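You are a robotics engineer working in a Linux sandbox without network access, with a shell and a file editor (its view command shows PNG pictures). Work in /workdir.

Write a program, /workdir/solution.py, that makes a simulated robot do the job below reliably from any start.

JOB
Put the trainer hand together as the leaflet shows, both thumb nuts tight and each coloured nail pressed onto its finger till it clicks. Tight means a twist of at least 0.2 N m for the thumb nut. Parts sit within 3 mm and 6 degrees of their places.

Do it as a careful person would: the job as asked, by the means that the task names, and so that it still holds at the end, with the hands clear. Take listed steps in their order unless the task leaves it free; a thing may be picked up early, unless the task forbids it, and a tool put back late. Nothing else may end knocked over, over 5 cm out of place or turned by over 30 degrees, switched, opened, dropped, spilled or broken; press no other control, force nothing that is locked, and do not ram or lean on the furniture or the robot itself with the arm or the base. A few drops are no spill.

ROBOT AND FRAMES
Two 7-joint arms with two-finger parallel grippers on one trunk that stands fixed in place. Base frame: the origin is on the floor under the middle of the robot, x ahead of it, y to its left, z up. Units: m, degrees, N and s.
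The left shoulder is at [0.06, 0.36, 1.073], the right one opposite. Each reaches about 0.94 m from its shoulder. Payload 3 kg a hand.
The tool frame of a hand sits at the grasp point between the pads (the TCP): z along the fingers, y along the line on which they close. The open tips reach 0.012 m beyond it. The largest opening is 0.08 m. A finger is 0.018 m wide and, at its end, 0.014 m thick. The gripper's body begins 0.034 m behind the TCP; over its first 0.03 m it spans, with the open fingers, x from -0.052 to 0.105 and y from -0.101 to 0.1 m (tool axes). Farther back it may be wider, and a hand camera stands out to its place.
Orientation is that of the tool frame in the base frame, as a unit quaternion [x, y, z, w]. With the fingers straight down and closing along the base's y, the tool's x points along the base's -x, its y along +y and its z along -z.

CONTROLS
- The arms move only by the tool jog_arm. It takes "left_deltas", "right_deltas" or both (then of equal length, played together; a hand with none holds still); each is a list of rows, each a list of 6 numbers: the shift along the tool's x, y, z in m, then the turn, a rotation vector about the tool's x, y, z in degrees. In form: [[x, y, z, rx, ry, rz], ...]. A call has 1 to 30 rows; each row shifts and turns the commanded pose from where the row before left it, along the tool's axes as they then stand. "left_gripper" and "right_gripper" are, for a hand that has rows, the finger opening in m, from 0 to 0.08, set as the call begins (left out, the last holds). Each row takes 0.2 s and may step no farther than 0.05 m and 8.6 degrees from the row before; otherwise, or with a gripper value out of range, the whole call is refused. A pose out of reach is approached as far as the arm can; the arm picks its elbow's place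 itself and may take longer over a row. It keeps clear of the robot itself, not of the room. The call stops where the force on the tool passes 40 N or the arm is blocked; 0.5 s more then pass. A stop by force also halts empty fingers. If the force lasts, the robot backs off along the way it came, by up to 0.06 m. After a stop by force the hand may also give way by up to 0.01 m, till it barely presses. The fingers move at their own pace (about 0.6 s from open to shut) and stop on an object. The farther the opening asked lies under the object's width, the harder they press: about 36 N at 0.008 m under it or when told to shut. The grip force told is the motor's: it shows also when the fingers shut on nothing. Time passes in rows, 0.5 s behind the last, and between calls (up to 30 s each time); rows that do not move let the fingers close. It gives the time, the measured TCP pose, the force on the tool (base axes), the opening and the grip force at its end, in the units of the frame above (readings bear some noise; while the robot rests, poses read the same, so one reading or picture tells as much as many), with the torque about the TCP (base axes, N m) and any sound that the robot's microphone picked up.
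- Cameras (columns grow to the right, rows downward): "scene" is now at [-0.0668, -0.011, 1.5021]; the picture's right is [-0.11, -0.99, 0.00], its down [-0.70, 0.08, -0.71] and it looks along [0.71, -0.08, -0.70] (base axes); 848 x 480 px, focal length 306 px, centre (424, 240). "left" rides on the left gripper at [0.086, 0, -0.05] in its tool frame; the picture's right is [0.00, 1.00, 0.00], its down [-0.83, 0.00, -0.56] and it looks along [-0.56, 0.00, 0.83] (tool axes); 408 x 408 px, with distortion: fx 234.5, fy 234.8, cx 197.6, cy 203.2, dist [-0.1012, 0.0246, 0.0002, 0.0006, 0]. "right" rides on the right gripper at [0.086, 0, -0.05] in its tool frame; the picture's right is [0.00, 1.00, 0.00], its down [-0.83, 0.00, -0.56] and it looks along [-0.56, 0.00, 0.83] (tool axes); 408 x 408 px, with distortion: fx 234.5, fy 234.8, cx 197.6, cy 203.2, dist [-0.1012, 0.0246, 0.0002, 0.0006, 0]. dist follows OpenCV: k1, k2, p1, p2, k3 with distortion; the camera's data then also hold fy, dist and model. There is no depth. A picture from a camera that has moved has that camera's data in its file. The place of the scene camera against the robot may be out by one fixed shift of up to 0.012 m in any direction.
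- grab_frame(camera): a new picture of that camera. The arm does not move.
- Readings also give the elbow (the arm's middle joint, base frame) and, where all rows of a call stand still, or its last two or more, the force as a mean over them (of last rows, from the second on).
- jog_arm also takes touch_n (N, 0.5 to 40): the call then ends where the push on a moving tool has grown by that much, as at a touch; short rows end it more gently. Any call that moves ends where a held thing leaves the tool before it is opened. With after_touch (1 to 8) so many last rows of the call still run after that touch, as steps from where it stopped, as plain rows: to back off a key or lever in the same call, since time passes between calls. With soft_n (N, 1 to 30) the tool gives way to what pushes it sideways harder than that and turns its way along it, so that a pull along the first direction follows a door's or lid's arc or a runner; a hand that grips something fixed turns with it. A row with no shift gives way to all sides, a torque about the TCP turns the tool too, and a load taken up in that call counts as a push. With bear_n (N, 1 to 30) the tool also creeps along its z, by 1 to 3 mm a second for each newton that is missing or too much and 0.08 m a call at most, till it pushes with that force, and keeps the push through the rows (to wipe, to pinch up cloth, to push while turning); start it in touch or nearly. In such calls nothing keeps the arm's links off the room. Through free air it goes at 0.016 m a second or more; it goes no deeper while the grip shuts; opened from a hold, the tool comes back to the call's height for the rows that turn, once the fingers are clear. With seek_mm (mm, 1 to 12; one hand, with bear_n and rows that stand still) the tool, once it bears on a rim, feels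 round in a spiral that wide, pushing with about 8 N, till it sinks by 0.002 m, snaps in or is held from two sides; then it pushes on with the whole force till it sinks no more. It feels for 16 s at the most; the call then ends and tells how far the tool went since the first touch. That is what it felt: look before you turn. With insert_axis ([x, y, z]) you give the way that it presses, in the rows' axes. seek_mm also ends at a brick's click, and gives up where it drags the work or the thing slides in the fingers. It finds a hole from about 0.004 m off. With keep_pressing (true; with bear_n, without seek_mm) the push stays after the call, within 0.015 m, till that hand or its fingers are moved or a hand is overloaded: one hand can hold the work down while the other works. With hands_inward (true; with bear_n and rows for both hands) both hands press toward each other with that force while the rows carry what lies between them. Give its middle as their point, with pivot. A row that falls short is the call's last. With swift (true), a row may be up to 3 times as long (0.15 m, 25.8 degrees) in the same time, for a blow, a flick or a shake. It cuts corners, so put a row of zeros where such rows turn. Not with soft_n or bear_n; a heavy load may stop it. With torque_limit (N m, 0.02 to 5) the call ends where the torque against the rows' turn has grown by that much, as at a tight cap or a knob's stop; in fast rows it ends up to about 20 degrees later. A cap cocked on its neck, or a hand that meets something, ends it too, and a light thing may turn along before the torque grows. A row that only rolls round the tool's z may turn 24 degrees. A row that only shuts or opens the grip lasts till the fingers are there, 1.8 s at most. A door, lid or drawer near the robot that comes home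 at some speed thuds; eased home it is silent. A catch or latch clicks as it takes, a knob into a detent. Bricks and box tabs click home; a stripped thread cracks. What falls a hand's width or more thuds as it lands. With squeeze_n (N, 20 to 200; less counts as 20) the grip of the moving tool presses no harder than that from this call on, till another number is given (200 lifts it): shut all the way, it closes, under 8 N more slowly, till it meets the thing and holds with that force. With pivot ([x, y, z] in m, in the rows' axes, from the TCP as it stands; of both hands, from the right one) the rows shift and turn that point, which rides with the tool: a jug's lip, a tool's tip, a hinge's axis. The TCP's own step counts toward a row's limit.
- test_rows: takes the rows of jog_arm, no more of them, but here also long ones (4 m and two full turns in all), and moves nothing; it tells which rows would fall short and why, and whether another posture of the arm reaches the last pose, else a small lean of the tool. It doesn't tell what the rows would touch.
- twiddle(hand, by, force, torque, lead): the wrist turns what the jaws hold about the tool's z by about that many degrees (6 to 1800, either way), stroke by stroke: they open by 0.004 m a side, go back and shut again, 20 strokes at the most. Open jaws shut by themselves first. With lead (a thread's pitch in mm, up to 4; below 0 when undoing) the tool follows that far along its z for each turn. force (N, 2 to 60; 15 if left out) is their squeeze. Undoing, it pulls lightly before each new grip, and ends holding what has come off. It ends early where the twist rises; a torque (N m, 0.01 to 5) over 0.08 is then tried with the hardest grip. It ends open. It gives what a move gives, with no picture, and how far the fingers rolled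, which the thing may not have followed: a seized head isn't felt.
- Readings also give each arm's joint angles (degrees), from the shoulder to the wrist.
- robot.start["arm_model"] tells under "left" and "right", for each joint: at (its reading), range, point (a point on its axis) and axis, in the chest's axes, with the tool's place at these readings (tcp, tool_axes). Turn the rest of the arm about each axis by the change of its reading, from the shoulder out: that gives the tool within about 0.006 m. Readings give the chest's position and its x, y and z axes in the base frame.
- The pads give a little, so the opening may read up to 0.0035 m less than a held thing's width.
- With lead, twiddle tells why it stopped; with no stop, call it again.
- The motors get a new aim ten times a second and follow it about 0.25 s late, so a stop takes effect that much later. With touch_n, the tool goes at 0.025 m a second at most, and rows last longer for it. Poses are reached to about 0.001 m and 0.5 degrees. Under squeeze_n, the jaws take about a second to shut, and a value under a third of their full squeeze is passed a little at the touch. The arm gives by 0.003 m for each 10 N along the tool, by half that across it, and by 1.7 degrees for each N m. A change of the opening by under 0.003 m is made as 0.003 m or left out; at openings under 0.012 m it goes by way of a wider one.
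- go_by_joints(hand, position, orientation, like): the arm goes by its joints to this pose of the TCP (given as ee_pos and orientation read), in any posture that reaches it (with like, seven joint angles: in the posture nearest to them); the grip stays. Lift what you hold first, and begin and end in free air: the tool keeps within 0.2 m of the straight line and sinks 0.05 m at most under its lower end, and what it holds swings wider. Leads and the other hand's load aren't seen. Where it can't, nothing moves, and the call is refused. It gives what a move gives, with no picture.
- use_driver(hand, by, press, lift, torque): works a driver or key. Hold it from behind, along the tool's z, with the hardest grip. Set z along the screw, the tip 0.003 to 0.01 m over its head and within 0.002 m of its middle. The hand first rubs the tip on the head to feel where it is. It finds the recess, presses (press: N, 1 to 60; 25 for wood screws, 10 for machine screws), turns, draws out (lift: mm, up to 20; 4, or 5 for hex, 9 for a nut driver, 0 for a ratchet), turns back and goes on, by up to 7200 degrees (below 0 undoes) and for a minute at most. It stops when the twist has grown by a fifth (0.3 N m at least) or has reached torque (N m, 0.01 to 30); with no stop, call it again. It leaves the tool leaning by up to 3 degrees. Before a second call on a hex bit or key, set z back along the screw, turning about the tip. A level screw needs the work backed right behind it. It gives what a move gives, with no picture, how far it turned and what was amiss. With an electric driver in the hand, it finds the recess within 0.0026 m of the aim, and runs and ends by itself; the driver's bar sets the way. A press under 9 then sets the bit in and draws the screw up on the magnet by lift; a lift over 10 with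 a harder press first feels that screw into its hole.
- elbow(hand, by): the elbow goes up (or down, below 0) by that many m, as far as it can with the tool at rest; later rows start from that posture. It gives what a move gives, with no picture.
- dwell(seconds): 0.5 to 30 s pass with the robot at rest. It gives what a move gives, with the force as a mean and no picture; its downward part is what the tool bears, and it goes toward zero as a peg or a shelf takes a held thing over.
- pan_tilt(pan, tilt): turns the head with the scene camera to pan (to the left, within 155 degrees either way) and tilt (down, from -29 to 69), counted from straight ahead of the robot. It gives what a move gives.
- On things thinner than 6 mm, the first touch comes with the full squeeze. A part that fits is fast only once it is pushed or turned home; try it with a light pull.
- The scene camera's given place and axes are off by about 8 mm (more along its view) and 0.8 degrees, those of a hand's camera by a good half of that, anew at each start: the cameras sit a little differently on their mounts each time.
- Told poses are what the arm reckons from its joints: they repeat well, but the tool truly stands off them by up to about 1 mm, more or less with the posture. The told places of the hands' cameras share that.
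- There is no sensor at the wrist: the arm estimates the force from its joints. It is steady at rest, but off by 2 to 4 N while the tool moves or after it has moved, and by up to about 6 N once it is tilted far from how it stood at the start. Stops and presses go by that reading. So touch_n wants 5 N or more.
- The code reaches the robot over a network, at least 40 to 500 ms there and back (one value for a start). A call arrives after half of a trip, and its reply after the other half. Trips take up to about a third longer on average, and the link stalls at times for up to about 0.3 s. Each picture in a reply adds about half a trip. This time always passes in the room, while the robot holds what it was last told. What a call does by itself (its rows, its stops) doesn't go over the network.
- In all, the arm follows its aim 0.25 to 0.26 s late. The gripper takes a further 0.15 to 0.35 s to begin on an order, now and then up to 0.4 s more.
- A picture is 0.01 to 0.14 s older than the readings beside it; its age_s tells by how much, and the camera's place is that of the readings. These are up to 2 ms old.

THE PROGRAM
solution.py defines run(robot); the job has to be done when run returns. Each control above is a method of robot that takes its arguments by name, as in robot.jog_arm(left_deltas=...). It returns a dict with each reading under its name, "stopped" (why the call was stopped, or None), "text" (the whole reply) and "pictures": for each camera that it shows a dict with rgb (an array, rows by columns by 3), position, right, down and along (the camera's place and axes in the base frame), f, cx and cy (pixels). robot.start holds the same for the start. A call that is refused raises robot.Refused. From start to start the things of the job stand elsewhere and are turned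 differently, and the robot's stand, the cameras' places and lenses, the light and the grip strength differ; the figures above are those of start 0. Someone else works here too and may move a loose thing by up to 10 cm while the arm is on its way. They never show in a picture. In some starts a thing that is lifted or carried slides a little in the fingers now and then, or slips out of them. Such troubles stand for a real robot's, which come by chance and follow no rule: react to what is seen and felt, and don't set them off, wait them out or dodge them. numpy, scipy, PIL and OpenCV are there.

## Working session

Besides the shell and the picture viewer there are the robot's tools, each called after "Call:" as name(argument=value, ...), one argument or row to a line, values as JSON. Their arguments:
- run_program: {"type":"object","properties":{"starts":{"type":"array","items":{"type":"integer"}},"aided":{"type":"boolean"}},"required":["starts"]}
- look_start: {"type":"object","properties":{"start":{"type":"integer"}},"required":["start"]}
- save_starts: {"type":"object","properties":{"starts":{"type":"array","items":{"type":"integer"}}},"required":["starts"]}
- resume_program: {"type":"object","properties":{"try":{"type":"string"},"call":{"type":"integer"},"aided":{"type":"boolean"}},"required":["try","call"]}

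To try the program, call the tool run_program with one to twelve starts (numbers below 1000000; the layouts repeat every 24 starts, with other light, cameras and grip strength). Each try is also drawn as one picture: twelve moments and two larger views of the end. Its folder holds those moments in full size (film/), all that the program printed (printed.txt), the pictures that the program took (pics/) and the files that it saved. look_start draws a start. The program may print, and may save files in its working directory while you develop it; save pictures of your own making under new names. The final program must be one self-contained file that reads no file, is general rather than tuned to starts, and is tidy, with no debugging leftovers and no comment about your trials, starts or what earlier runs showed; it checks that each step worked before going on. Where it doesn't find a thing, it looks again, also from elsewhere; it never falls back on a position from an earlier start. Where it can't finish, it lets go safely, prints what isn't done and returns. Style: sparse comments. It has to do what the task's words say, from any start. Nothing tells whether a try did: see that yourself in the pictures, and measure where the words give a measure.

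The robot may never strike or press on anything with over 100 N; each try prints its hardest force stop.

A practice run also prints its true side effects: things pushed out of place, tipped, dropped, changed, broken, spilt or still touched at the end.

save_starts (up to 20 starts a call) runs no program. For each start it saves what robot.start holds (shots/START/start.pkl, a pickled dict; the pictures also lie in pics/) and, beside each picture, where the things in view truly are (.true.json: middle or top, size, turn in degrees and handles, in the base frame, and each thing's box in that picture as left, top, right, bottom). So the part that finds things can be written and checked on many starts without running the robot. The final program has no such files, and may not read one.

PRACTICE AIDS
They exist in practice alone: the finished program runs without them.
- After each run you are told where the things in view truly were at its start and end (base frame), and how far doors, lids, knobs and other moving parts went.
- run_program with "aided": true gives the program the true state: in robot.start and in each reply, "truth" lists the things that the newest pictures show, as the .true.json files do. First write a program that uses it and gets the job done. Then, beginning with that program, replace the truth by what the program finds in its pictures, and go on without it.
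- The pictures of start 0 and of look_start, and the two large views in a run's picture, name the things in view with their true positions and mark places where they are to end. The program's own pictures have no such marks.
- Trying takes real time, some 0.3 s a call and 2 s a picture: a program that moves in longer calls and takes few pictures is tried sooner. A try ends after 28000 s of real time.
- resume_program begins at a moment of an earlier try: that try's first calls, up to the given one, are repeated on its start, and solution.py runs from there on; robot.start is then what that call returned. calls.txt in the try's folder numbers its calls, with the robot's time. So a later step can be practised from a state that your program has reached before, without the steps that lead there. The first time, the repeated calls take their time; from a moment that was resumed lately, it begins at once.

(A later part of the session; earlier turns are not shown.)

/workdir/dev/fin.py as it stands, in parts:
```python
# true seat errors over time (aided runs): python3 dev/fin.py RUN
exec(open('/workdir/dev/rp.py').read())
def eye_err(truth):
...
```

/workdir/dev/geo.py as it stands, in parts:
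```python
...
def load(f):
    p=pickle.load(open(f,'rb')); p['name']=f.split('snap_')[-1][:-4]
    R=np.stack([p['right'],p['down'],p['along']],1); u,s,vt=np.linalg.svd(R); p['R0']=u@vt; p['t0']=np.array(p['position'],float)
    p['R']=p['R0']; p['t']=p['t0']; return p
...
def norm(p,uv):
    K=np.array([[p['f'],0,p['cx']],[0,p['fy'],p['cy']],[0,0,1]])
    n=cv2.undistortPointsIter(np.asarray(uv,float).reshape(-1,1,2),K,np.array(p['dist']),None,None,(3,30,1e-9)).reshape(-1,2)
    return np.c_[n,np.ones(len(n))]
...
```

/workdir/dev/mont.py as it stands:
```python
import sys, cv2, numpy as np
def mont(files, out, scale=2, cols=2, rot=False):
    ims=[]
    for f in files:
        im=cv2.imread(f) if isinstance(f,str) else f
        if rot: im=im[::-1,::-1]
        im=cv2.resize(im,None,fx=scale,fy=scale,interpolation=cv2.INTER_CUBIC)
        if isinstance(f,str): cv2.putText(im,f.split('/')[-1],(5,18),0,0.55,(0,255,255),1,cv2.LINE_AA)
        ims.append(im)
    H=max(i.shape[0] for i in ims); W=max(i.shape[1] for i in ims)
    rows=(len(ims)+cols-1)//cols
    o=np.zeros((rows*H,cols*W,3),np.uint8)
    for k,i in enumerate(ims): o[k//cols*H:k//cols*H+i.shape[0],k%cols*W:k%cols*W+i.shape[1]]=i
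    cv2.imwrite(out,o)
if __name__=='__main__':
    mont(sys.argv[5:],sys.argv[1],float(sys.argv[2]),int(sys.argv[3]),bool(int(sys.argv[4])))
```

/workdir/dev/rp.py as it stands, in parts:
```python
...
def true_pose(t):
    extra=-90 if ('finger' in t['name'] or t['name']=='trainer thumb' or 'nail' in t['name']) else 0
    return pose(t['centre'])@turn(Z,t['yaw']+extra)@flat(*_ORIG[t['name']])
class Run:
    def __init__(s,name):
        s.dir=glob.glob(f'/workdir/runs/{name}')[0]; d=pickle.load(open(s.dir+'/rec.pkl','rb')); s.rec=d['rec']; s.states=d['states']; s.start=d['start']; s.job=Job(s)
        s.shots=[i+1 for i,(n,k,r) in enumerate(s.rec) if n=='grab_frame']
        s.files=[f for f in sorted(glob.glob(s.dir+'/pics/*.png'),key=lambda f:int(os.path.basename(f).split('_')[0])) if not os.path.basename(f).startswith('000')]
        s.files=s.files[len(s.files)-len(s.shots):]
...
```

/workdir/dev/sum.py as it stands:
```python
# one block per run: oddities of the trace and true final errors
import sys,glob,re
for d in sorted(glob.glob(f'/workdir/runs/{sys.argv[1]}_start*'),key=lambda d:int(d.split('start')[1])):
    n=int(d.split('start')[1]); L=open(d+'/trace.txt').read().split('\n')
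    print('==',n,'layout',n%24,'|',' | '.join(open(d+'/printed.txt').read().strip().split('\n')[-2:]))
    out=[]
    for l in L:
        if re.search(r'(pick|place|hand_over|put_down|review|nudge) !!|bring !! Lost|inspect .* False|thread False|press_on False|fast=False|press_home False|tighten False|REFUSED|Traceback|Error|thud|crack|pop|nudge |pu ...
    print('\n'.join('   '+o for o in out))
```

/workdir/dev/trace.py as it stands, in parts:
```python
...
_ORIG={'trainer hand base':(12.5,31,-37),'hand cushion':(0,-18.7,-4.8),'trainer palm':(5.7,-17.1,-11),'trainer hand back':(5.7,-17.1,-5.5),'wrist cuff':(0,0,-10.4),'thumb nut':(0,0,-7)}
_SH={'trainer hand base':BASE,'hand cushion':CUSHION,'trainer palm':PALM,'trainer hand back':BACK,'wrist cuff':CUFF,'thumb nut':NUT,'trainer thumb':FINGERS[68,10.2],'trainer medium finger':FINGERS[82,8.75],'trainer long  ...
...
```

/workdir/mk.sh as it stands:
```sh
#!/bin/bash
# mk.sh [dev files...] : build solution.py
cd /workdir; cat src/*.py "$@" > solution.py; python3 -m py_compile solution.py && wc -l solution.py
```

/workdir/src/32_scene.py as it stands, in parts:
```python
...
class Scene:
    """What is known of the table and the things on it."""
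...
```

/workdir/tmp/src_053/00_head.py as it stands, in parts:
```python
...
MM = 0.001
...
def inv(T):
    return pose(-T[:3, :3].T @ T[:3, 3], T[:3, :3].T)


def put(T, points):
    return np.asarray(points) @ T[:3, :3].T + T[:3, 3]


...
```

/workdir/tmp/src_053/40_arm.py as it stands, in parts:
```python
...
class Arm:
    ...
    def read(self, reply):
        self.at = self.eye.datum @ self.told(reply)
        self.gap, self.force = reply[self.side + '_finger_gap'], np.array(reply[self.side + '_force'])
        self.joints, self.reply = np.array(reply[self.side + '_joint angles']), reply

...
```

```bash
cd /workdir && cut -c1-200 runs/055_start122/trace.txt | tail -22; cp -r src tmp/src_055
./mk.sh dev/trace.py
```

```text
   0     0 mount ring finger
   4   339  inspect ring finger True score0.87 n343 area1245 err(0.0,-0.4,0.3) yaw-90.7 tilt 89/90 at(710,-125,749) gap0.50
   4   339   nudge ring finger r shift(-1,-17,-0) lean0 c0.3
   6   345    ~ jog_arm {'touch_n': 5} row 8 (right hand): touch  F (0,1,2) z29.6 gap0.0 []
  12   351  inspect ring finger True score0.88 n406 area1400 err(0.7,-0.7,-1.8) yaw-1.1 tilt 0/0 at(710,-137,746) gap0.32
  16   356   track_base True score0.72 n2031 err(0.5,0.5,0.0) yaw-0.3 tilt 0/0
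  16   356   pick ring finger r G(61,0,17) lean8/8 open12 room2.6 c3.4
  20   359    grasp look score0.84 n562 corr(-0.3,0.2,0.0)
  23   363    grasp gap16.8 F(-0,0,1)
  24   364   place lift3.5 lean1 play6 c5.1
  29   373     look_in_hand score0.68/0.67/0.67 n202 moved(0.2,-0.7,0.1)(0.0,-0.2,0.8) err(-0.4,-2.0,0.3) yaw-0.7 tilt 8/8
  29   373     track_host True v2 score0.82 n194 d(0.2,0.5,0.0)-0.1 err(0.3,-0.8,-0.3) yaw-0.4 tilt 0/0
  31   376    thread True off(0.1,-0.2,0.3) F(0,0,1) | hover base 0.82 n194 miss(-1.6,-2.7)
  37   383   track_base True score0.69 n1810 err(0.4,-0.3,0.0) yaw-0.4 tilt 0/0
  37   383  inspect ring finger True score0.86 n324 area1087 err(-0.6,-0.7,0.3) yaw-0.6 tilt 0/0 seat(0.7,0.2,0.5,0.7)
2248 solution.py
```

Call:
run_program(
  starts=[132,133,134,135,136,137,138,139,140,141,142,143],
  aided=true,
)

```text
start 132: the program ran to its end; ended at 1304 s after 674 calls; force stops 0; side effects: none; picture: runs/056_start132/film.png
truly, at the start (base frame, m): trainer hand base middle [0.747, 0.007, 0.777], turned -92.0 degrees; hand cushion middle [0.823, 0.184, 0.76], turned -90.0 degrees; trainer palm middle [0.822, 0.273, 0.766], turned -90.0 degrees; trainer hand back middle [0.822, 0.374, 0.76], turned -90.0 degrees; wrist cuff middle [0.683, 0.42, 0.755], turned 66.0 degrees; trainer thumb middle [0.661, -0.222, 0.748], turned -178.0 degrees; trainer medium finger middle [0.817, -0.211, 0.763], turned -92.0 degrees; trainer long finger middle [0.861, -0.357, 0.76], turned -92.0 degrees; trainer medium finger middle [0.811, -0.411, 0.763], turned -92.0 degrees; trainer short finger middle [0.809, -0.278, 0.763], turned 130.0 degrees; thumb nut middle [0.679, 0.328, 0.755], turned -91.0 degrees; thumb nut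 middle [0.671, 0.197, 0.755], turned 108.0 degrees; purple trainer nail middle [0.705, -0.308, 0.763], turned -92.0 degrees; red trainer nail middle [0.702, -0.408, 0.763], turned -92.0 degrees; teal trainer nail middle [0.708, -0.208, 0.763], turned -92.0 degrees; yellow trainer nail middle [0.707, -0.258, 0.763], turned -92.0 degrees
truly, at the end (base frame, m): trainer hand base middle [0.68, -0.008, 0.777], turned -92.0 degrees; hand cushion middle [0.73, -0.022, 0.759], turned -92.0 degrees; trainer palm middle [0.728, -0.015, 0.775], turned -91.0 degrees; trainer hand back middle [0.729, -0.016, 0.791], turned -91.0 degrees; wrist cuff middle [0.767, -0.022, 0.791], turned 89.0 degrees; trainer thumb middle [0.701, 0.053, 0.781], turned -152.0 degrees; trainer medium finger middle [0.642, -0.034, 0.781], turned -84.0 degrees; trainer long finger middle [0.636, -0.002, 0.781], turned -99.0 degrees; trainer medium finger middle [0.646, 0.027, 0.781], turned -113.0 degrees; trainer short finger middle [0.652, -0.063, 0.781], turned -69.0 degrees; thumb nut middle [0.712, -0.021, 0.803], turned -142.0 degrees; thumb nut middle [0.768, -0.022, 0.808], turned 82.0 degrees; purple trainer nail middle [0.687, 0.079, 0.788], turned -152.0 degrees; red trainer nail middle [0.612, 0.041, 0.788], turned -111.0 degrees; teal trainer nail middle [0.593, 0.004, 0.788], turned -100.0 degrees; yellow trainer nail middle [0.606, -0.038, 0.788], turned -84.0 degrees
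truly, parts that move: pink mailer front wall turns from 90 (shut) to 0 (open) degrees: 0 at the start, 0 to 0 on the way, 0 at the end; pink mailer right front ear turns from 90 (shut) to 0 (open) degrees: -0 at the start, -0 to -0 on the way, -0 at the end
The trainer hand is together.
sim 1304 s, cpu 90 s, calls 674

start 133: the program ran to its end; ended at 1638 s after 710 calls; force stops 0; side effects: none; picture: runs/056_start133/film.png
truly, at the start (base frame, m): trainer hand base middle [0.739, 0.034, 0.777], turned -91.0 degrees; hand cushion middle [0.83, 0.218, 0.76], turned -90.0 degrees; trainer palm middle [0.828, 0.307, 0.766], turned -90.0 degrees; trainer hand back middle [0.828, 0.408, 0.76], turned -90.0 degrees; wrist cuff middle [0.657, 0.308, 0.755], turned 163.0 degrees; trainer thumb middle [0.81, -0.31, 0.762], turned -90.0 degrees; trainer medium finger middle [0.851, -0.126, 0.755], turned 34.0 degrees; trainer long finger middle [0.811, -0.21, 0.763], turned -90.0 degrees; trainer medium finger middle [0.652, -0.315, 0.748], turned 177.0 degrees; trainer short finger middle [0.809, -0.26, 0.762], turned -90.0 degrees; thumb nut middle [0.653, 0.389, 0.747], turned 162.0 degrees; thumb nut middle [0.737, 0.371, 0.755], turned -26.0 degrees; purple trainer nail middle [0.701, -0.26, 0.763], turned -90.0 degrees; red trainer nail middle [0.701, -0.36, 0.763], turned -90.0 degrees; teal trainer nail middle [0.701, -0.16, 0.763], turned -90.0 degrees; yellow trainer nail middle [0.701, -0.21, 0.763], turned -90.0 degrees
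truly, at the end (base frame, m): trainer hand base middle [0.673, 0.028, 0.777], turned -91.0 degrees; hand cushion middle [0.723, 0.016, 0.759], turned -91.0 degrees; trainer palm middle [0.722, 0.021, 0.775], turned -93.0 degrees; trainer hand back middle [0.722, 0.02, 0.791], turned -91.0 degrees; wrist cuff middle [0.762, 0.014, 0.791], turned -93.0 degrees; trainer thumb middle [0.696, 0.089, 0.781], turned -151.0 degrees; trainer medium finger middle [0.64, 0.064, 0.781], turned -112.0 degrees; trainer long finger middle [0.63, 0.034, 0.781], turned -98.0 degrees; trainer medium finger middle [0.636, 0.002, 0.781], turned -82.0 degrees; trainer short finger middle [0.644, -0.026, 0.781], turned -68.0 degrees; thumb nut middle [0.761, 0.014, 0.808], turned 22.0 degrees; thumb nut middle [0.705, 0.015, 0.803], turned -66.0 degrees; red trainer nail middle [0.606, 0.078, 0.788], turned -111.0 degrees; teal trainer nail middle [0.587, 0.04, 0.788], turned -98.0 degrees; yellow trainer nail middle [0.6, -0.003, 0.788], turned -86.0 degrees; blue trainer nail middle [0.618, -0.036, 0.788], turned -69.0 degrees
truly, parts that move: pink mailer front wall turns from 90 (shut) to 0 (open) degrees: 0 at the start, 0 to 0 on the way, 0 at the end; pink mailer right front ear turns from 90 (shut) to 0 (open) degrees: -0 at the start, -0 to -0 on the way, -0 at the end; pink mailer left front ear turns from 90 (shut) to 0 (open) degrees: -0 at the start, -0 to -0 on the way, -0 at the end
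The trainer hand is together.
sim 1638 s, cpu 109 s, calls 710

start 134: the program ran to its end; ended at 1354 s after 747 calls; force stops 0; side effects: none; picture: runs/056_start134/film.png
truly, at the start (base frame, m): trainer hand base middle [0.747, -0.119, 0.777], turned -93.0 degrees; hand cushion middle [0.816, 0.077, 0.76], turned -85.0 degrees; trainer palm middle [0.807, 0.165, 0.766], turned -85.0 degrees; trainer hand back middle [0.798, 0.266, 0.76], turned -85.0 degrees; wrist cuff middle [0.661, 0.218, 0.758], turned 108.0 degrees; trainer thumb middle [0.731, -0.463, 0.756], turned 4.0 degrees; trainer medium finger middle [0.759, -0.274, 0.748], turned -75.0 degrees; trainer long finger middle [0.782, -0.371, 0.763], turned -82.0 degrees; trainer medium finger middle [0.803, -0.52, 0.763], turned -82.0 degrees; trainer short finger middle [0.828, -0.417, 0.76], turned 91.0 degrees; thumb nut middle [0.663, 0.309, 0.751], turned -156.0 degrees; thumb nut middle [0.675, 0.106, 0.755], turned -38.0 degrees; purple trainer nail middle [0.681, -0.436, 0.763], turned -82.0 degrees; red trainer nail middle [0.695, -0.535, 0.763], turned -82.0 degrees; teal trainer nail middle [0.667, -0.337, 0.763], turned -82.0 degrees; yellow trainer nail middle [0.674, -0.387, 0.763], turned -82.0 degrees
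truly, at the end (base frame, m): trainer hand base middle [0.676, -0.081, 0.777], turned -94.0 degrees; hand cushion middle [0.726, -0.097, 0.759], turned -94.0 degrees; trainer palm middle [0.725, -0.092, 0.775], turned -94.0 degrees; trainer hand back middle [0.725, -0.092, 0.791], turned -94.0 degrees; wrist cuff middle [0.763, -0.1, 0.791], turned 86.0 degrees; trainer thumb middle [0.701, -0.024, 0.781], turned -152.0 degrees; trainer medium finger middle [0.639, -0.106, 0.781], turned -87.0 degrees; trainer long finger middle [0.634, -0.074, 0.781], turned -101.0 degrees; trainer medium finger middle [0.645, -0.045, 0.781], turned -115.0 degrees; trainer short finger middle [0.646, -0.135, 0.781], turned -72.0 degrees; thumb nut middle [0.763, -0.099, 0.808], turned 175.0 degrees; thumb nut middle [0.707, -0.096, 0.803], turned -80.0 degrees; purple trainer nail middle [0.687, 0.002, 0.788], turned -152.0 degrees; red trainer nail middle [0.612, -0.03, 0.788], turned -115.0 degrees; teal trainer nail middle [0.591, -0.066, 0.788], turned -99.0 degrees; yellow trainer nail middle [0.602, -0.108, 0.788], turned -89.0 degrees
The trainer hand is together.
sim 1354 s, cpu 92 s, calls 747

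start 135: the program ran to its end; ended at 1539 s after 734 calls; force stops 0; side effects: none; picture: runs/056_start135/film.png
truly, at the start (base frame, m): trainer hand base middle [0.782, -0.001, 0.777], turned -90.0 degrees; hand cushion middle [0.8, 0.172, 0.76], turned -91.0 degrees; trainer palm middle [0.801, 0.261, 0.766], turned -91.0 degrees; trainer hand back middle [0.803, 0.362, 0.76], turned -91.0 degrees; wrist cuff middle [0.667, 0.413, 0.755], turned -154.0 degrees; trainer thumb middle [0.725, -0.349, 0.762], turned -86.0 degrees; trainer medium finger middle [0.695, -0.181, 0.762], turned 57.0 degrees; trainer long finger middle [0.72, -0.249, 0.763], turned -86.0 degrees; trainer medium finger middle [0.729, -0.398, 0.763], turned -86.0 degrees; trainer short finger middle [0.722, -0.299, 0.762], turned -86.0 degrees; thumb nut middle [0.665, 0.165, 0.755], turned -21.0 degrees; thumb nut middle [0.683, 0.329, 0.755], turned -49.0 degrees; purple trainer nail middle [0.614, -0.306, 0.763], turned -86.0 degrees; red trainer nail middle [0.62, -0.405, 0.763], turned -86.0 degrees; teal trainer nail middle [0.607, -0.206, 0.763], turned -86.0 degrees; yellow trainer nail middle [0.611, -0.256, 0.763], turned -86.0 degrees
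truly, at the end (base frame, m): trainer hand base middle [0.674, -0.003, 0.777], turned -91.0 degrees; hand cushion middle [0.724, -0.016, 0.759], turned -91.0 degrees; trainer palm middle [0.724, -0.011, 0.775], turned -90.0 degrees; trainer hand back middle [0.722, -0.011, 0.791], turned -90.0 degrees; wrist cuff middle [0.762, -0.016, 0.791], turned -90.0 degrees; trainer thumb middle [0.695, 0.056, 0.781], turned -152.0 degrees; trainer medium finger middle [0.637, -0.031, 0.781], turned -85.0 degrees; trainer long finger middle [0.631, 0.001, 0.781], turned -99.0 degrees; trainer medium finger middle [0.64, 0.03, 0.781], turned -112.0 degrees; trainer short finger middle [0.647, -0.059, 0.781], turned -70.0 degrees; thumb nut middle [0.761, -0.016, 0.808], turned 105.0 degrees; thumb nut middle [0.705, -0.016, 0.803], turned -109.0 degrees; purple trainer nail middle [0.682, 0.082, 0.788], turned -153.0 degrees; red trainer nail middle [0.606, 0.043, 0.788], turned -112.0 degrees; teal trainer nail middle [0.588, 0.007, 0.788], turned -96.0 degrees; yellow trainer nail middle [0.601, -0.034, 0.788], turned -83.0 degrees
the part slipped out of the grip
The trainer hand is together.
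sim 1539 s, cpu 99 s, calls 734

start 136: the program ran to its end; ended at 1661 s after 809 calls; force stops 0; side effects: none; picture: runs/056_start136/film.png
truly, at the start (base frame, m): trainer hand base middle [0.748, -0.018, 0.777], turned -95.0 degrees; hand cushion middle [0.83, 0.161, 0.76], turned -92.0 degrees; trainer palm middle [0.831, 0.25, 0.766], turned -92.0 degrees; trainer hand back middle [0.835, 0.351, 0.76], turned -92.0 degrees; wrist cuff middle [0.659, 0.278, 0.755], turned 7.0 degrees; trainer thumb middle [0.831, -0.348, 0.762], turned -86.0 degrees; trainer medium finger middle [0.728, -0.138, 0.747], turned -94.0 degrees; trainer long finger middle [0.811, -0.26, 0.763], turned -90.0 degrees; trainer medium finger middle [0.81, -0.41, 0.763], turned -90.0 degrees; trainer short finger middle [0.638, -0.259, 0.752], turned 124.0 degrees; thumb nut middle [0.675, 0.227, 0.755], turned 48.0 degrees; thumb nut middle [0.666, 0.398, 0.75], turned 154.0 degrees; purple trainer nail middle [0.701, -0.31, 0.763], turned -90.0 degrees; red trainer nail middle [0.701, -0.41, 0.763], turned -90.0 degrees; teal trainer nail middle [0.701, -0.21, 0.763], turned -90.0 degrees; yellow trainer nail middle [0.701, -0.26, 0.763], turned -90.0 degrees
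truly, at the end (base frame, m): trainer hand base middle [0.674, -0.004, 0.777], turned -94.0 degrees; hand cushion middle [0.724, -0.02, 0.759], turned -95.0 degrees; trainer palm middle [0.723, -0.014, 0.775], turned -95.0 degrees; trainer hand back middle [0.722, -0.015, 0.791], turned -93.0 degrees; wrist cuff middle [0.761, -0.023, 0.791], turned 86.0 degrees; trainer thumb middle [0.7, 0.054, 0.781], turned -154.0 degrees; trainer medium finger middle [0.636, -0.03, 0.781], turned -86.0 degrees; trainer long finger middle [0.631, 0.004, 0.781], turned -100.0 degrees; trainer medium finger middle [0.643, 0.033, 0.781], turned -115.0 degrees; trainer short finger middle [0.643, -0.057, 0.781], turned -73.0 degrees; thumb nut middle [0.705, -0.018, 0.803], turned 6.0 degrees; thumb nut middle [0.761, -0.022, 0.808], turned -71.0 degrees; purple trainer nail middle [0.687, 0.08, 0.788], turned -154.0 degrees; red trainer nail middle [0.61, 0.048, 0.788], turned -114.0 degrees; teal trainer nail middle [0.589, 0.012, 0.788], turned -103.0 degrees; yellow trainer nail middle [0.599, -0.032, 0.788], turned -85.0 degrees
the part slipped out of the grip
the part slipped out of the grip
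The trainer hand is together.
sim 1661 s, cpu 114 s, calls 809

start 137: the program ran to its end; ended at 1434 s after 767 calls; force stops 0; side effects: none; picture: runs/056_start137/film.png
truly, at the start (base frame, m): trainer hand base middle [0.758, 0.087, 0.777], turned 91.0 degrees; hand cushion middle [0.834, 0.286, 0.76], turned -82.0 degrees; trainer palm middle [0.82, 0.374, 0.766], turned -82.0 degrees; trainer hand back middle [0.805, 0.474, 0.76], turned -82.0 degrees; wrist cuff middle [0.692, 0.51, 0.755], turned -111.0 degrees; trainer thumb middle [0.782, -0.25, 0.758], turned -178.0 degrees; trainer medium finger middle [0.914, -0.217, 0.753], turned 102.0 degrees; trainer long finger middle [0.77, -0.156, 0.76], turned 134.0 degrees; trainer medium finger middle [0.814, -0.317, 0.763], turned -87.0 degrees; trainer short finger middle [0.652, -0.281, 0.748], turned -161.0 degrees; thumb nut middle [0.668, 0.315, 0.755], turned -43.0 degrees; thumb nut middle [0.665, 0.252, 0.749], turned -175.0 degrees; purple trainer nail middle [0.7, -0.222, 0.763], turned -87.0 degrees; red trainer nail middle [0.705, -0.322, 0.763], turned -87.0 degrees; teal trainer nail middle [0.696, -0.122, 0.763], turned -87.0 degrees; yellow trainer nail middle [0.698, -0.172, 0.763], turned -87.0 degrees
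truly, at the end (base frame, m): trainer hand base middle [0.668, 0.021, 0.777], turned 92.0 degrees; hand cushion middle [0.616, 0.03, 0.759], turned 92.0 degrees; trainer palm middle [0.619, 0.026, 0.775], turned 92.0 degrees; trainer hand back middle [0.619, 0.026, 0.791], turned 92.0 degrees; wrist cuff middle [0.58, 0.029, 0.791], turned -88.0 degrees; trainer thumb middle [0.65, -0.039, 0.781], turned 33.0 degrees; trainer medium finger middle [0.703, 0.051, 0.781], turned 100.0 degrees; trainer long finger middle [0.712, 0.019, 0.781], turned 85.0 degrees; trainer medium finger middle [0.704, -0.011, 0.781], turned 73.0 degrees; trainer short finger middle [0.693, 0.078, 0.781], turned 113.0 degrees; thumb nut middle [0.635, 0.032, 0.803], turned -82.0 degrees; thumb nut middle [0.579, 0.029, 0.808], turned 64.0 degrees; purple trainer nail middle [0.666, -0.064, 0.788], turned 32.0 degrees; red trainer nail middle [0.738, -0.022, 0.788], turned 71.0 degrees; teal trainer nail middle [0.755, 0.015, 0.788], turned 86.0 degrees; yellow trainer nail middle [0.739, 0.057, 0.788], turned 98.0 degrees
The trainer hand is together.
sim 1434 s, cpu 135 s, calls 767

start 138: the program ran to its end; ended at 1246 s after 669 calls; force stops 0; side effects: none; picture: runs/056_start138/film.png
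truly, at the start (base frame, m): trainer hand base middle [0.763, -0.021, 0.777], turned -88.0 degrees; hand cushion middle [0.838, 0.214, 0.76], turned -87.0 degrees; trainer palm middle [0.831, 0.303, 0.766], turned -87.0 degrees; trainer hand back middle [0.825, 0.404, 0.76], turned -87.0 degrees; wrist cuff middle [0.696, 0.37, 0.758], turned 38.0 degrees; trainer thumb middle [0.81, -0.36, 0.762], turned -90.0 degrees; trainer medium finger middle [0.833, -0.13, 0.748], turned -90.0 degrees; trainer long finger middle [0.811, -0.26, 0.763], turned -90.0 degrees; trainer medium finger middle [0.803, -0.4, 0.763], turned 95.0 degrees; trainer short finger middle [0.647, -0.29, 0.748], turned 170.0 degrees; thumb nut middle [0.664, 0.222, 0.75], turned -8.0 degrees; thumb nut middle [0.68, 0.299, 0.755], turned -87.0 degrees; purple trainer nail middle [0.701, -0.31, 0.763], turned -90.0 degrees; red trainer nail middle [0.701, -0.41, 0.763], turned -90.0 degrees; teal trainer nail middle [0.701, -0.21, 0.763], turned -90.0 degrees; yellow trainer nail middle [0.701, -0.26, 0.763], turned -90.0 degrees
truly, at the end (base frame, m): trainer hand base middle [0.671, 0.023, 0.777], turned -88.0 degrees; hand cushion middle [0.722, 0.013, 0.759], turned -88.0 degrees; trainer palm middle [0.721, 0.018, 0.775], turned -88.0 degrees; trainer hand back middle [0.721, 0.018, 0.791], turned -88.0 degrees; wrist cuff middle [0.76, 0.014, 0.791], turned 92.0 degrees; trainer thumb middle [0.69, 0.083, 0.781], turned -147.0 degrees; trainer medium finger middle [0.636, -0.006, 0.781], turned -81.0 degrees; trainer long finger middle [0.627, 0.025, 0.781], turned -95.0 degrees; trainer medium finger middle [0.636, 0.056, 0.781], turned -108.0 degrees; trainer short finger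 middle [0.647, -0.034, 0.781], turned -67.0 degrees; thumb nut middle [0.759, 0.014, 0.808], turned 72.0 degrees; thumb nut middle [0.704, 0.012, 0.803], turned -108.0 degrees; purple trainer nail middle [0.674, 0.108, 0.788], turned -146.0 degrees; red trainer nail middle [0.602, 0.067, 0.788], turned -108.0 degrees; teal trainer nail middle [0.584, 0.029, 0.788], turned -95.0 degrees; yellow trainer nail middle [0.6, -0.012, 0.788], turned -81.0 degrees
the part slipped out of the grip
the part slipped out of the grip
The trainer hand is together.
sim 1246 s, cpu 90 s, calls 669

start 139: the program ran to its end; ended at 1402 s after 811 calls; force stops 0; side effects: none; picture: runs/056_start139/film.png
truly, at the start (base frame, m): trainer hand base middle [0.778, -0.013, 0.777], turned 6.0 degrees; hand cushion middle [0.83, 0.168, 0.76], turned -90.0 degrees; trainer palm middle [0.828, 0.257, 0.766], turned -90.0 degrees; trainer hand back middle [0.828, 0.358, 0.76], turned -90.0 degrees; wrist cuff middle [0.619, 0.17, 0.75], turned -94.0 degrees; trainer thumb middle [0.805, -0.344, 0.762], turned -87.0 degrees; trainer medium finger middle [0.797, -0.195, 0.763], turned -87.0 degrees; trainer long finger middle [0.626, -0.396, 0.747], turned -1.0 degrees; trainer medium finger middle [0.837, -0.402, 0.761], turned 97.0 degrees; trainer short finger middle [0.848, -0.25, 0.759], turned -58.0 degrees; thumb nut middle [0.687, 0.42, 0.747], turned 122.0 degrees; thumb nut middle [0.729, 0.164, 0.755], turned 75.0 degrees; purple trainer nail middle [0.694, -0.301, 0.763], turned -87.0 degrees; red trainer nail middle [0.7, -0.4, 0.763], turned -87.0 degrees; teal trainer nail middle [0.688, -0.201, 0.763], turned -87.0 degrees; yellow trainer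 nail middle [0.691, -0.251, 0.763], turned -87.0 degrees
truly, at the end (base frame, m): trainer hand base middle [0.717, -0.036, 0.777], turned 8.0 degrees; hand cushion middle [0.721, 0.016, 0.759], turned 8.0 degrees; trainer palm middle [0.717, 0.013, 0.775], turned 9.0 degrees; trainer hand back middle [0.717, 0.013, 0.791], turned 8.0 degrees; wrist cuff middle [0.717, 0.053, 0.791], turned 8.0 degrees; trainer thumb middle [0.655, -0.025, 0.781], turned -52.0 degrees; trainer medium finger middle [0.688, -0.076, 0.781], turned -12.0 degrees; trainer long finger middle [0.719, -0.08, 0.781], turned 2.0 degrees; trainer medium finger middle [0.749, -0.069, 0.781], turned 14.0 degrees; trainer short finger middle [0.777, -0.055, 0.781], turned 30.0 degrees; thumb nut middle [0.724, -0.003, 0.803], turned 105.0 degrees; thumb nut middle [0.716, 0.052, 0.808], turned 19.0 degrees; purple trainer nail middle [0.631, -0.042, 0.788], turned -55.0 degrees; red trainer nail middle [0.68, -0.112, 0.788], turned -14.0 degrees; teal trainer nail middle [0.721, -0.124, 0.788], turned 1.0 degrees; yellow trainer nail middle [0.758, -0.104, 0.788], turned 16.0 degrees
The trainer hand is together.
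sim 1402 s, cpu 97 s, calls 811

start 140: the program ran to its end; ended at 1489 s after 794 calls; force stops 1, the hardest at 40 N; side effects: none; picture: runs/056_start140/film.png
truly, at the start (base frame, m): trainer hand base middle [0.769, -0.083, 0.777], turned -78.0 degrees; hand cushion middle [0.821, 0.16, 0.76], turned -87.0 degrees; trainer palm middle [0.814, 0.249, 0.766], turned -87.0 degrees; trainer hand back middle [0.808, 0.35, 0.76], turned -87.0 degrees; wrist cuff middle [0.653, 0.134, 0.755], turned 35.0 degrees; trainer thumb middle [0.857, -0.459, 0.759], turned -77.0 degrees; trainer medium finger middle [0.808, -0.262, 0.763], turned -92.0 degrees; trainer long finger middle [0.807, -0.312, 0.763], turned -92.0 degrees; trainer medium finger middle [0.64, -0.277, 0.748], turned 24.0 degrees; trainer short finger middle [0.804, -0.362, 0.762], turned -92.0 degrees; thumb nut middle [0.652, 0.285, 0.755], turned -42.0 degrees; thumb nut middle [0.724, 0.187, 0.755], turned -108.0 degrees; purple trainer nail middle [0.696, -0.359, 0.763], turned -92.0 degrees; red trainer nail middle [0.693, -0.459, 0.763], turned -92.0 degrees; teal trainer nail middle [0.7, -0.259, 0.763], turned -92.0 degrees; yellow trainer nail middle [0.698, -0.309, 0.763], turned -92.0 degrees
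truly, at the end (base frame, m): trainer hand base middle [0.69, -0.061, 0.777], turned -78.0 degrees; hand cushion middle [0.742, -0.063, 0.759], turned -78.0 degrees; trainer palm middle [0.74, -0.058, 0.775], turned -78.0 degrees; trainer hand back middle [0.739, -0.057, 0.791], turned -78.0 degrees; wrist cuff middle [0.779, -0.055, 0.791], turned -77.0 degrees; trainer thumb middle [0.699, 0.002, 0.781], turned -140.0 degrees; trainer medium finger middle [0.66, -0.097, 0.781], turned -71.0 degrees; trainer long finger middle [0.647, -0.066, 0.781], turned -85.0 degrees; trainer medium finger middle [0.65, -0.034, 0.781], turned -101.0 degrees; trainer short finger middle [0.675, -0.121, 0.781], turned -57.0 degrees; thumb nut middle [0.724, -0.066, 0.803], turned -78.0 degrees; thumb nut middle [0.779, -0.055, 0.808], turned -126.0 degrees; purple trainer nail middle [0.68, 0.024, 0.788], turned -141.0 degrees; red trainer nail middle [0.614, -0.027, 0.788], turned -101.0 degrees; teal trainer nail middle [0.604, -0.07, 0.788], turned -85.0 degrees; yellow trainer nail middle [0.625, -0.108, 0.788], turned -72.0 degrees
truly, parts that move: pink mailer right front ear turns from 90 (shut) to 0 (open) degrees: -0 at the start, -0 to -0 on the way, -0 at the end; pink mailer front wall turns from 90 (shut) to 0 (open) degrees: 0 at the start, 0 to 0 on the way, 0 at the end; pink mailer left front ear turns from 90 (shut) to 0 (open) degrees: -0 at the start, -0 to -0 on the way, -0 at the end; nail bar stool seat turns from 0 (shut) to 360 (open) degrees: 0 at the start, 0 to 0 on the way, 0 at the end
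The trainer hand is together.
sim 1489 s, cpu 98 s, calls 794

start 141: the program ran to its end; ended at 1247 s after 677 calls; force stops 0; side effects: none; picture: runs/056_start141/film.png
truly, at the start (base frame, m): trainer hand base middle [0.742, 0.026, 0.777], turned -91.0 degrees; hand cushion middle [0.83, 0.218, 0.76], turned -90.0 degrees; trainer palm middle [0.828, 0.307, 0.766], turned -90.0 degrees; trainer hand back middle [0.828, 0.408, 0.76], turned -90.0 degrees; wrist cuff middle [0.727, 0.428, 0.758], turned -17.0 degrees; trainer thumb middle [0.638, -0.286, 0.748], turned -154.0 degrees; trainer medium finger middle [0.71, -0.106, 0.749], turned 176.0 degrees; trainer long finger middle [0.789, -0.229, 0.762], turned 77.0 degrees; trainer medium finger middle [0.8, -0.366, 0.763], turned -94.0 degrees; trainer short finger middle [0.79, -0.296, 0.763], turned 132.0 degrees; thumb nut middle [0.675, 0.291, 0.755], turned 113.0 degrees; thumb nut middle [0.652, 0.401, 0.747], turned 9.0 degrees; purple trainer nail middle [0.698, -0.259, 0.763], turned -94.0 degrees; red trainer nail middle [0.691, -0.359, 0.763], turned -94.0 degrees; teal trainer nail middle [0.704, -0.16, 0.763], turned -94.0 degrees; yellow trainer nail middle [0.701, -0.21, 0.763], turned -94.0 degrees
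truly, at the end (base frame, m): trainer hand base middle [0.673, 0.024, 0.777], turned -91.0 degrees; hand cushion middle [0.723, 0.012, 0.759], turned -91.0 degrees; trainer palm middle [0.722, 0.017, 0.775], turned -90.0 degrees; trainer hand back middle [0.722, 0.017, 0.791], turned -90.0 degrees; wrist cuff middle [0.76, 0.012, 0.791], turned -91.0 degrees; trainer thumb middle [0.695, 0.084, 0.781], turned -152.0 degrees; trainer medium finger middle [0.639, 0.058, 0.781], turned -112.0 degrees; trainer long finger middle [0.63, 0.029, 0.781], turned -98.0 degrees; trainer medium finger middle [0.637, -0.003, 0.781], turned -84.0 degrees; trainer short finger middle [0.646, -0.031, 0.781], turned -71.0 degrees; thumb nut middle [0.704, 0.012, 0.803], turned 72.0 degrees; thumb nut middle [0.76, 0.011, 0.808], turned -77.0 degrees; purple trainer nail middle [0.681, 0.11, 0.788], turned -151.0 degrees; red trainer nail middle [0.605, 0.072, 0.788], turned -112.0 degrees; teal trainer nail middle [0.587, 0.035, 0.788], turned -97.0 degrees; yellow trainer nail middle [0.601, -0.006, 0.788], turned -82.0 degrees
truly, parts that move: pink mailer front wall turns from 90 (shut) to 0 (open) degrees: 0 at the start, 0 to 0 on the way, 0 at the end; pink mailer right front ear turns from 90 (shut) to 0 (open) degrees: -0 at the start, -0 to -0 on the way, -0 at the end; pink mailer left front ear turns from 90 (shut) to 0 (open) degrees: -0 at the start, -0 to -0 on the way, -0 at the end
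the cuff has moved
The trainer hand is together.
sim 1247 s, cpu 96 s, calls 677

start 142: the program ran to its end; ended at 1274 s after 656 calls; force stops 0; side effects: none; picture: runs/056_start142/film.png
truly, at the start (base frame, m): trainer hand base middle [0.774, -0.008, 0.777], turned -101.0 degrees; hand cushion middle [0.831, 0.162, 0.76], turned -90.0 degrees; trainer palm middle [0.829, 0.251, 0.766], turned -90.0 degrees; trainer hand back middle [0.83, 0.352, 0.76], turned -90.0 degrees; wrist cuff middle [0.677, 0.407, 0.755], turned -76.0 degrees; trainer thumb middle [0.64, -0.357, 0.748], turned -11.0 degrees; trainer medium finger middle [0.886, -0.338, 0.755], turned -161.0 degrees; trainer long finger middle [0.736, -0.291, 0.756], turned 176.0 degrees; trainer medium finger middle [0.819, -0.379, 0.763], turned -146.0 degrees; trainer short finger middle [0.806, -0.289, 0.762], turned -139.0 degrees; thumb nut middle [0.741, 0.315, 0.755], turned 145.0 degrees; thumb nut middle [0.693, 0.175, 0.755], turned -63.0 degrees; purple trainer nail middle [0.694, -0.3, 0.763], turned -89.0 degrees; red trainer nail middle [0.695, -0.4, 0.763], turned -89.0 degrees; teal trainer nail middle [0.693, -0.2, 0.763], turned -89.0 degrees; yellow trainer nail middle [0.693, -0.25, 0.763], turned -89.0 degrees
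truly, at the end (base frame, m): trainer hand base middle [0.689, -0.015, 0.777], turned -102.0 degrees; hand cushion middle [0.736, -0.038, 0.759], turned -102.0 degrees; trainer palm middle [0.736, -0.031, 0.775], turned -102.0 degrees; trainer hand back middle [0.735, -0.032, 0.791], turned -101.0 degrees; wrist cuff middle [0.773, -0.045, 0.791], turned -101.0 degrees; trainer thumb middle [0.722, 0.04, 0.781], turned -163.0 degrees; trainer medium finger middle [0.648, -0.034, 0.781], turned -95.0 degrees; trainer long finger middle [0.647, -0.001, 0.781], turned -109.0 degrees; trainer medium finger middle [0.661, 0.025, 0.781], turned -121.0 degrees; trainer short finger middle [0.651, -0.064, 0.781], turned -79.0 degrees; thumb nut middle [0.718, -0.034, 0.803], turned 117.0 degrees; thumb nut middle [0.773, -0.045, 0.808], turned -74.0 degrees; purple trainer nail middle [0.713, 0.068, 0.788], turned -163.0 degrees; red trainer nail middle [0.63, 0.044, 0.788], turned -122.0 degrees; teal trainer nail middle [0.607, 0.013, 0.788], turned -110.0 degrees; yellow trainer nail middle [0.612, -0.031, 0.788], turned -96.0 degrees
The trainer hand is together.
sim 1274 s, cpu 95 s, calls 656

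start 143: the program ran to its end; ended at 1315 s after 715 calls; force stops 0; side effects: none; picture: runs/056_start143/film.png
truly, at the start (base frame, m): trainer hand base middle [0.77, -0.011, 0.777], turned -175.0 degrees; hand cushion middle [0.83, 0.167, 0.76], turned -90.0 degrees; trainer palm middle [0.828, 0.256, 0.766], turned -90.0 degrees; trainer hand back middle [0.829, 0.357, 0.76], turned -90.0 degrees; wrist cuff middle [0.692, 0.322, 0.758], turned -60.0 degrees; trainer thumb middle [0.749, -0.383, 0.762], turned -82.0 degrees; trainer medium finger middle [0.696, -0.163, 0.748], turned -49.0 degrees; trainer long finger middle [0.736, -0.284, 0.763], turned -82.0 degrees; trainer medium finger middle [0.796, -0.414, 0.76], turned -80.0 degrees; trainer short finger middle [0.742, -0.334, 0.762], turned -82.0 degrees; thumb nut middle [0.666, 0.421, 0.747], turned 93.0 degrees; thumb nut middle [0.68, 0.155, 0.755], turned -156.0 degrees; purple trainer nail middle [0.635, -0.348, 0.763], turned -82.0 degrees; red trainer nail middle [0.648, -0.448, 0.763], turned -82.0 degrees; teal trainer nail middle [0.621, -0.249, 0.763], turned -82.0 degrees; yellow trainer nail middle [0.628, -0.299, 0.763], turned -82.0 degrees
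truly, at the end (base frame, m): trainer hand base middle [0.675, 0.001, 0.777], turned -175.0 degrees; hand cushion middle [0.667, -0.05, 0.759], turned -175.0 degrees; trainer palm middle [0.673, -0.048, 0.775], turned -175.0 degrees; trainer hand back middle [0.672, -0.048, 0.791], turned -175.0 degrees; wrist cuff middle [0.67, -0.087, 0.791], turned -175.0 degrees; trainer thumb middle [0.736, -0.014, 0.781], turned 125.0 degrees; trainer medium finger middle [0.706, 0.039, 0.781], turned 164.0 degrees; trainer long finger middle [0.675, 0.046, 0.781], turned 178.0 degrees; trainer medium finger middle [0.644, 0.036, 0.781], turned -168.0 degrees; trainer short finger middle [0.618, 0.024, 0.781], turned -154.0 degrees; thumb nut middle [0.665, -0.032, 0.803], turned 56.0 degrees; thumb nut middle [0.67, -0.088, 0.808], turned 86.0 degrees; purple trainer nail middle [0.76, 0.003, 0.788], turned 126.0 degrees; red trainer nail middle [0.717, 0.074, 0.788], turned 163.0 degrees; teal trainer nail middle [0.677, 0.089, 0.788], turned 178.0 degrees; yellow trainer nail middle [0.637, 0.072, 0.788], turned -168.0 degrees
The trainer hand is together.
sim 1315 s, cpu 104 s, calls 715
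```

```bash
cd /workdir; python3 dev/fin.py 056 | cut -c1-260; python3 dev/sum.py 056 200
```

```text
056_start132 16 worst blue nail 3.0 | bad: [('little finger', 2.6, -0.2, 2.0, 0.0, 2.5), ('blue nail', 3.0, 0.4, 3.0, 0.0, 2.9)] []
056_start133 16 worst red nail 3.2 | bad: [('thumb', 2.7, -0.2, 1.0, 0.0, 3.2), ('middle finger', 2.6, -0.2, -0.0, 0.0, 2.6), ('index finger', 3.0, -0.2, 0.0, 0.0, 3.0), ('teal nail', 2.9, 0.4, -0.0, 0.0, 2.9), ('red nail', 3.2, 0.4, 1.0, 0.0, 3.3)] ['index OF
056_start134 15 worst ring finger 3.2 | bad: [('middle finger', 2.9, -0.2, 0.0, 0.0, 2.9), ('index finger', 2.7, -0.2, 0.0, 0.0, 2.7), ('ring finger', 3.2, -0.2, 0.0, 0.0, 3.2), ('teal nail', 3.0, 0.4, 2.0, 0.0, 3.0), ('red nail', 3.2, 0.4, 0.0, 0.0, 3.2), ('y
056_start135 15 worst red nail 2.9 | bad: [('little finger', 2.7, -0.2, 0.0, 0.0, 2.7), ('teal nail', 2.8, 0.4, 2.0, 0.0, 2.8), ('red nail', 2.9, 0.4, 0.0, 0.0, 2.9)] ['littl on@335']
056_start136 15 worst red nail 3.1 | bad: [('index finger', 2.8, -0.2, 0.0, 0.0, 2.8), ('teal nail', 3.0, 0.4, -2.0, 0.0, 3.0), ('red nail', 3.1, 0.4, 1.0, 0.0, 3.2)] []
056_start137 15 worst yellow nail 2.9 | bad: [('red nail', 2.7, 0.4, 0.0, 0.0, 2.7), ('yellow nail', 2.9, 0.4, -1.0, 0.0, 2.9)] []
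056_start138 15 worst red nail 3.2 | bad: [('little finger', 2.7, -0.2, 0.0, 0.0, 2.7), ('red nail', 3.2, 0.4, 1.0, 0.0, 3.2), ('yellow nail', 2.8, 0.4, 0.0, 0.0, 2.8)] []
056_start139 15 worst yellow nail 2.4 | bad: [] []
056_start140 16 worst red nail 3.9 | bad: [('index finger', 2.8, -0.2, -2.0, 0.0, 2.2), ('purple nail', 2.7, 0.4, -2.0, 0.0, 2.6), ('blue nail', 2.7, 0.4, 1.0, 0.0, 2.6), ('teal nail', 2.9, 0.4, -0.0, 0.0, 2.9), ('red nail', 3.9, 0.4, -2.0, 0.0, 3.7)] []
056_start141 16 worst blue nail 3.8 | bad: [('little finger', 2.7, -0.2, -1.0, 0.0, 2.9), ('ring finger', 2.9, -0.2, 0.0, 0.0, 2.9), ('blue nail', 3.8, 0.4, 0.0, 0.0, 3.8), ('teal nail', 2.7, 0.4, 1.0, 0.0, 2.7), ('yellow nail', 3.7, 0.4, 2.0, 0.0, 3.7)] ['lit
056_start142 15 worst yellow nail 3.1 | bad: [('teal nail', 3.0, 0.4, -1.0, 0.0, 3.0), ('yellow nail', 3.1, 0.4, -1.0, 0.0, 3.1)] []
056_start143 15 worst red nail 1.9 | bad: [] []
== 132 layout 12 | The trainer hand is together. | sim 1304 s, cpu 90 s, calls 674

== 133 layout 13 | The trainer hand is together. | sim 1638 s, cpu 109 s, calls 710
   206 384 put_down at(610,-150,747)
== 134 layout 14 | The trainer hand is together. | sim 1354 s, cpu 92 s, calls 747
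   379 571 thread False off(-1.8,-3.2,3.4) F(-2,-1,-1) | hover base 0.63 n1220 miss(-3.7,2.8)
   422 790 hand_over rear nut l G(0,5,1) lean22/144 open12 room2.6 c3.4
   426 801 put_down at(730,75,760)
== 135 layout 15 | The trainer hand is together. | sim 1539 s, cpu 99 s, calls 734
   362 747 place !! Trouble the part slipped out of the grip
   385 789 hand_over rear nut r G(0,0,14) lean-1/0 open-25 room0.0 c0.8
   391 808 put_down at(770,-200,757)
== 136 layout 16 | The trainer hand is together. | sim 1661 s, cpu 114 s, calls 809
   208 364 thread False off(0.4,0.8,1.8) F(-0,-1,-0) | hover base 0.84 n280 miss(-4.5,1.4)
   217 376 thread False off(0.8,0.2,1.7) F(-1,-2,1) | hover base 0.81 n267 miss(-2.7,-0.5)
   273 461 hand_over ring finger l G(60,0,14) lean-1/0 open-18 room0.0 c2.7
   280 496 put_down at(590,-175,747)
   367 622 place !! Trouble the part slipped out of the grip
   384 648 ~ jog_arm {} row 6 (left hand): the held thing left the tool HEARD thud F (2,1,1) z179.2 gap22.5 []
   384 648 hand_over !! Trouble the part slipped out of the grip
   407 692 hand_over cuff r G(0,0,24) lean-1/0 open-28 room0.0 c3.5
   413 711 put_down at(630,-150,750)
== 137 layout 17 | The trainer hand is together. | sim 1434 s, cpu 135 s, calls 767
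   122 211 put_down at(610,-150,747)
   181 273 inspect middle finger False score0.00 n460 area-1749 true (756,-224,756)t0
   185 278 inspect middle finger False score0.00 n446 area-1781 true (756,-224,756)t0
   260 372 hand_over ring finger l G(40,0,14) lean-1/8 open-18 room0.0 c1.7
   266 408 put_down at(650,200,747)
   287 440 hand_over ring finger r G(60,0,14) lean-1/0 open-18 room0.0 c2.7
   292 474 put_down at(610,-150,747)
== 138 layout 18 | The trainer hand is together. | sim 1246 s, cpu 90 s, calls 669
   122 207 place !! Trouble the part slipped out of the grip
   312 459 place !! Trouble the part slipped out of the grip
== 139 layout 19 | The trainer hand is together. | sim 1402 s, cpu 97 s, calls 811
   156 266 thread False off(0.3,0.3,6.5) F(-0,2,-0) | hover base 0.85 n292 miss(0.6,0.2)
   166 276 thread False off(0.7,0.2,7.7) F(0,0,-1) | hover base 0.84 n302 miss(1.3,-0.7)
   201 327 hand_over middle finger l G(67,0,14) lean-1/0 open-18 room0.0 c2.7
   208 347 put_down at(590,-125,747)
   360 544 hand_over cuff r G(0,0,24) lean-1/0 open-28 room0.0 c3.5
   366 559 put_down at(630,125,750)
== 140 layout 20 | The trainer hand is together. | sim 1489 s, cpu 98 s, calls 794
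   170 275 thread False off(0.4,0.4,7.5) F(1,1,0) | hover base 0.82 n401 miss(1.8,-0.6)
   180 286 thread False off(-0.0,0.0,7.8) F(-1,1,2) | hover base 0.82 n393 miss(3.2,-0.3)
   747 1442 ~ jog_arm {} row 3 (left hand): the force on the tool passed its limit at 40 N (the readings are from after the stop) HEARD snap F (0,-1,0) z63.8 gap5.9 []
== 141 layout 21 | The trainer hand is together. | sim 1247 s, cpu 96 s, calls 677
   192 307 nudge index finger r shift(-50,3,0) lean0 c0.1
   214 345 put_down at(630,-150,751)
   219 350 nudge index finger r shift(17,-0,0) lean0 c0.3
   328 490 pick !! Trouble the cuff has moved
   333 497 inspect cuff False score0.00 n377 area-1923 true (734,370,758)t0
   337 502 inspect cuff False score0.00 n395 area-1892 true (734,370,758)t0
== 142 layout 22 | The trainer hand is together. | sim 1274 s, cpu 95 s, calls 656
   218 350 nudge ring finger r shift(-25,-0,0) lean24 c5.0
== 143 layout 23 | The trainer hand is together. | sim 1315 s, cpu 104 s, calls 715
   206 337 put_down at(730,-150,747)
```

```bash
cd /workdir && cat dev/fin.py; python3 dev/fin.py 056 | sed -E 's/\| bad: \[[^]]*\]//'; cat > dev/t54.py <<'EOF'
exec(open('/workdir/dev/rp.py').read())
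import collections
D=collections.defaultdict(list)
for name in sorted(glob.glob('/workdir/runs/05[136]_start*')):
    if 'is together' not in open(name+'/printed.txt').read(): continue
    rec=pickle.load(open(name+'/rec.pkl','rb'))['rec']
    got={}
    for n,k,r in rec[::-1][:60]:
        tr=r.get('truth') or []
        b=[t for t in tr if t['name']=='trainer hand base']
        if not b: continue
        B=true_pose(b[0])
        for p in Scene().parts:
            for t in tr:
                if _SH.get(t['name']) is p.shape:
                    c=put(inv(B),t['centre'])-put(p.drawn,-np.array(_ORIG[t['name']])*MM)
                    if np.linalg.norm(c)<.012 and p.name not in got: got[p.name]=c/MM
    for a,b in got.items(): D[a].append(b)
for a,b in D.items():
    b=np.array(b); print(a,len(b),b.mean(0).round(1),b.std(0).round(1),np.linalg.norm(b-b.mean(0),axis=1).max().round(1))
print([t for t in tr if t['name']=='trainer hand base'])
EOF
python3 dev/t54.py
```

```text
# true seat errors over time (aided runs): python3 dev/fin.py RUN
exec(open('/workdir/dev/rp.py').read())
def eye_err(truth):
    b=[t for t in truth if t['name']=='trainer hand base']
    if not b: return {}
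    B=true_pose(b[0]); out={}
    for p in PARTS:
        for t in truth:
            if _SH.get(t['name']) is p.shape:
                c=put(inv(B@p.seat),t['centre'])+np.array(_ORIG[t['name']])*MM
                if np.linalg.norm(c[:2])<.012 and abs(c[2])<.009:
                    O=inv(B@p.seat)@true_pose(t); dy=wrap(heading(O[:3,0])); dy=0 if p.shape is NUT else wrap(2*dy)/2 if p.shape is CUFF else dy
                    out[p.name]=(np.linalg.norm(c[:2])/MM,c[2]/MM,dy,t['tilt'],np.linalg.norm(O[:2,3])/MM if p.shape is not CUFF else 0)
    return out
PARTS=Scene().parts
if __name__=='__main__':
  for d in sorted(glob.glob(f'/workdir/runs/{sys.argv[1]}_start*'),key=lambda d:int(d.split('start')[1])):
    rec=pickle.load(open(d+'/rec.pkl','rb'))['rec']; last={}; ev=[]
    for i,(n,k,r) in enumerate(rec):
        if n=='grab_frame' and r.get('truth'):
            for name,e in eye_err(r['truth']).items():
                if 'finger' in name or name=='thumb':
                    off=e[4]>3.6
                    if name in last and (last[name][4]>3.6)!=off and e[3]<4 and abs(e[1])<1.5: ev.append('%s %s@%d'%(name[:5],'OFF' if off else 'on',i+1))
                    if e[3]>=4 or abs(e[1])>=1.5: continue
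                last[name]=e
    worst=max(last.items(),key=lambda x:x[1][0])
    print(d.split('/')[-1],len(last),'worst %s %.1f'%(worst[0],worst[1][0]),'| bad:',[(n,*[round(float(v),1) for v in e]) for n,e in last.items() if e[0]>2.6 or abs(e[1])>1.8 or abs(e[2])>4.5 or e[4]>3.6],ev)
056_start132 16 worst blue nail 3.0  []
056_start133 16 worst red nail 3.2  ['index OFF@358', 'index on@394']
056_start134 15 worst ring finger 3.2  []
056_start135 15 worst red nail 2.9  ['littl on@335']
056_start136 15 worst red nail 3.1  []
056_start137 15 worst yellow nail 2.9  []
056_start138 15 worst red nail 3.2  []
056_start139 15 worst yellow nail 2.4  []
056_start140 16 worst red nail 3.9  []
056_start141 16 worst blue nail 3.8  ['littl on@436']
056_start142 15 worst yellow nail 3.1  []
056_start143 15 worst red nail 1.9  []
cushion 31 [-0.5  0.8  0.2] [0.6 0.5 0. ] 1.6
palm 31 [-0.3  1.3  0.3] [0.6 0.6 0. ] 1.7
thumb 31 [-0.3  1.1 -0.2] [0.7 1.  0.2] 2.5
little finger 31 [-0.5  2.  -0.2] [0.7 0.6 0. ] 1.7
middle finger 31 [-0.5  1.8 -0.2] [0.8 0.7 0. ] 2.4
index finger 31 [-0.3  1.6 -0.2] [0.7 0.8 0. ] 1.8
ring finger 31 [-0.5  2.  -0.2] [0.8 0.6 0. ] 1.5
back 31 [0.1 1.1 0.5] [0.4 0.6 0. ] 1.6
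cuff 31 [-0.7  1.2  1.5] [0.7 0.5 0. ] 1.7
front nut 31 [-0.5  1.   0.5] [0.4 0.4 0. ] 1.0
rear nut 31 [-0.6  1.   1.1] [0.6 0.4 0. ] 1.6
purple nail 31 [0.4 1.  0.4] [0.7 1.  0. ] 2.8
teal nail 31 [-0.4  2.3  0.4] [0.9 0.7 0. ] 2.7
red nail 31 [-0.1  2.1  0.4] [1.  0.8 0. ] 2.4
yellow nail 31 [-0.4  2.5  0.4] [1.  0.6 0. ] 2.1
blue nail 2 [1.  3.1 0.4] [0.6 0.7 0. ] 0.9
[{'name': 'trainer hand base', 'centre': [0.675, 0.001, 0.777], 'size': [0.2, 0.22, 0.074], 'yaw': -175.0, 'tilt': 0, 'foot_top_z': [0.74, 0.814]}]
```

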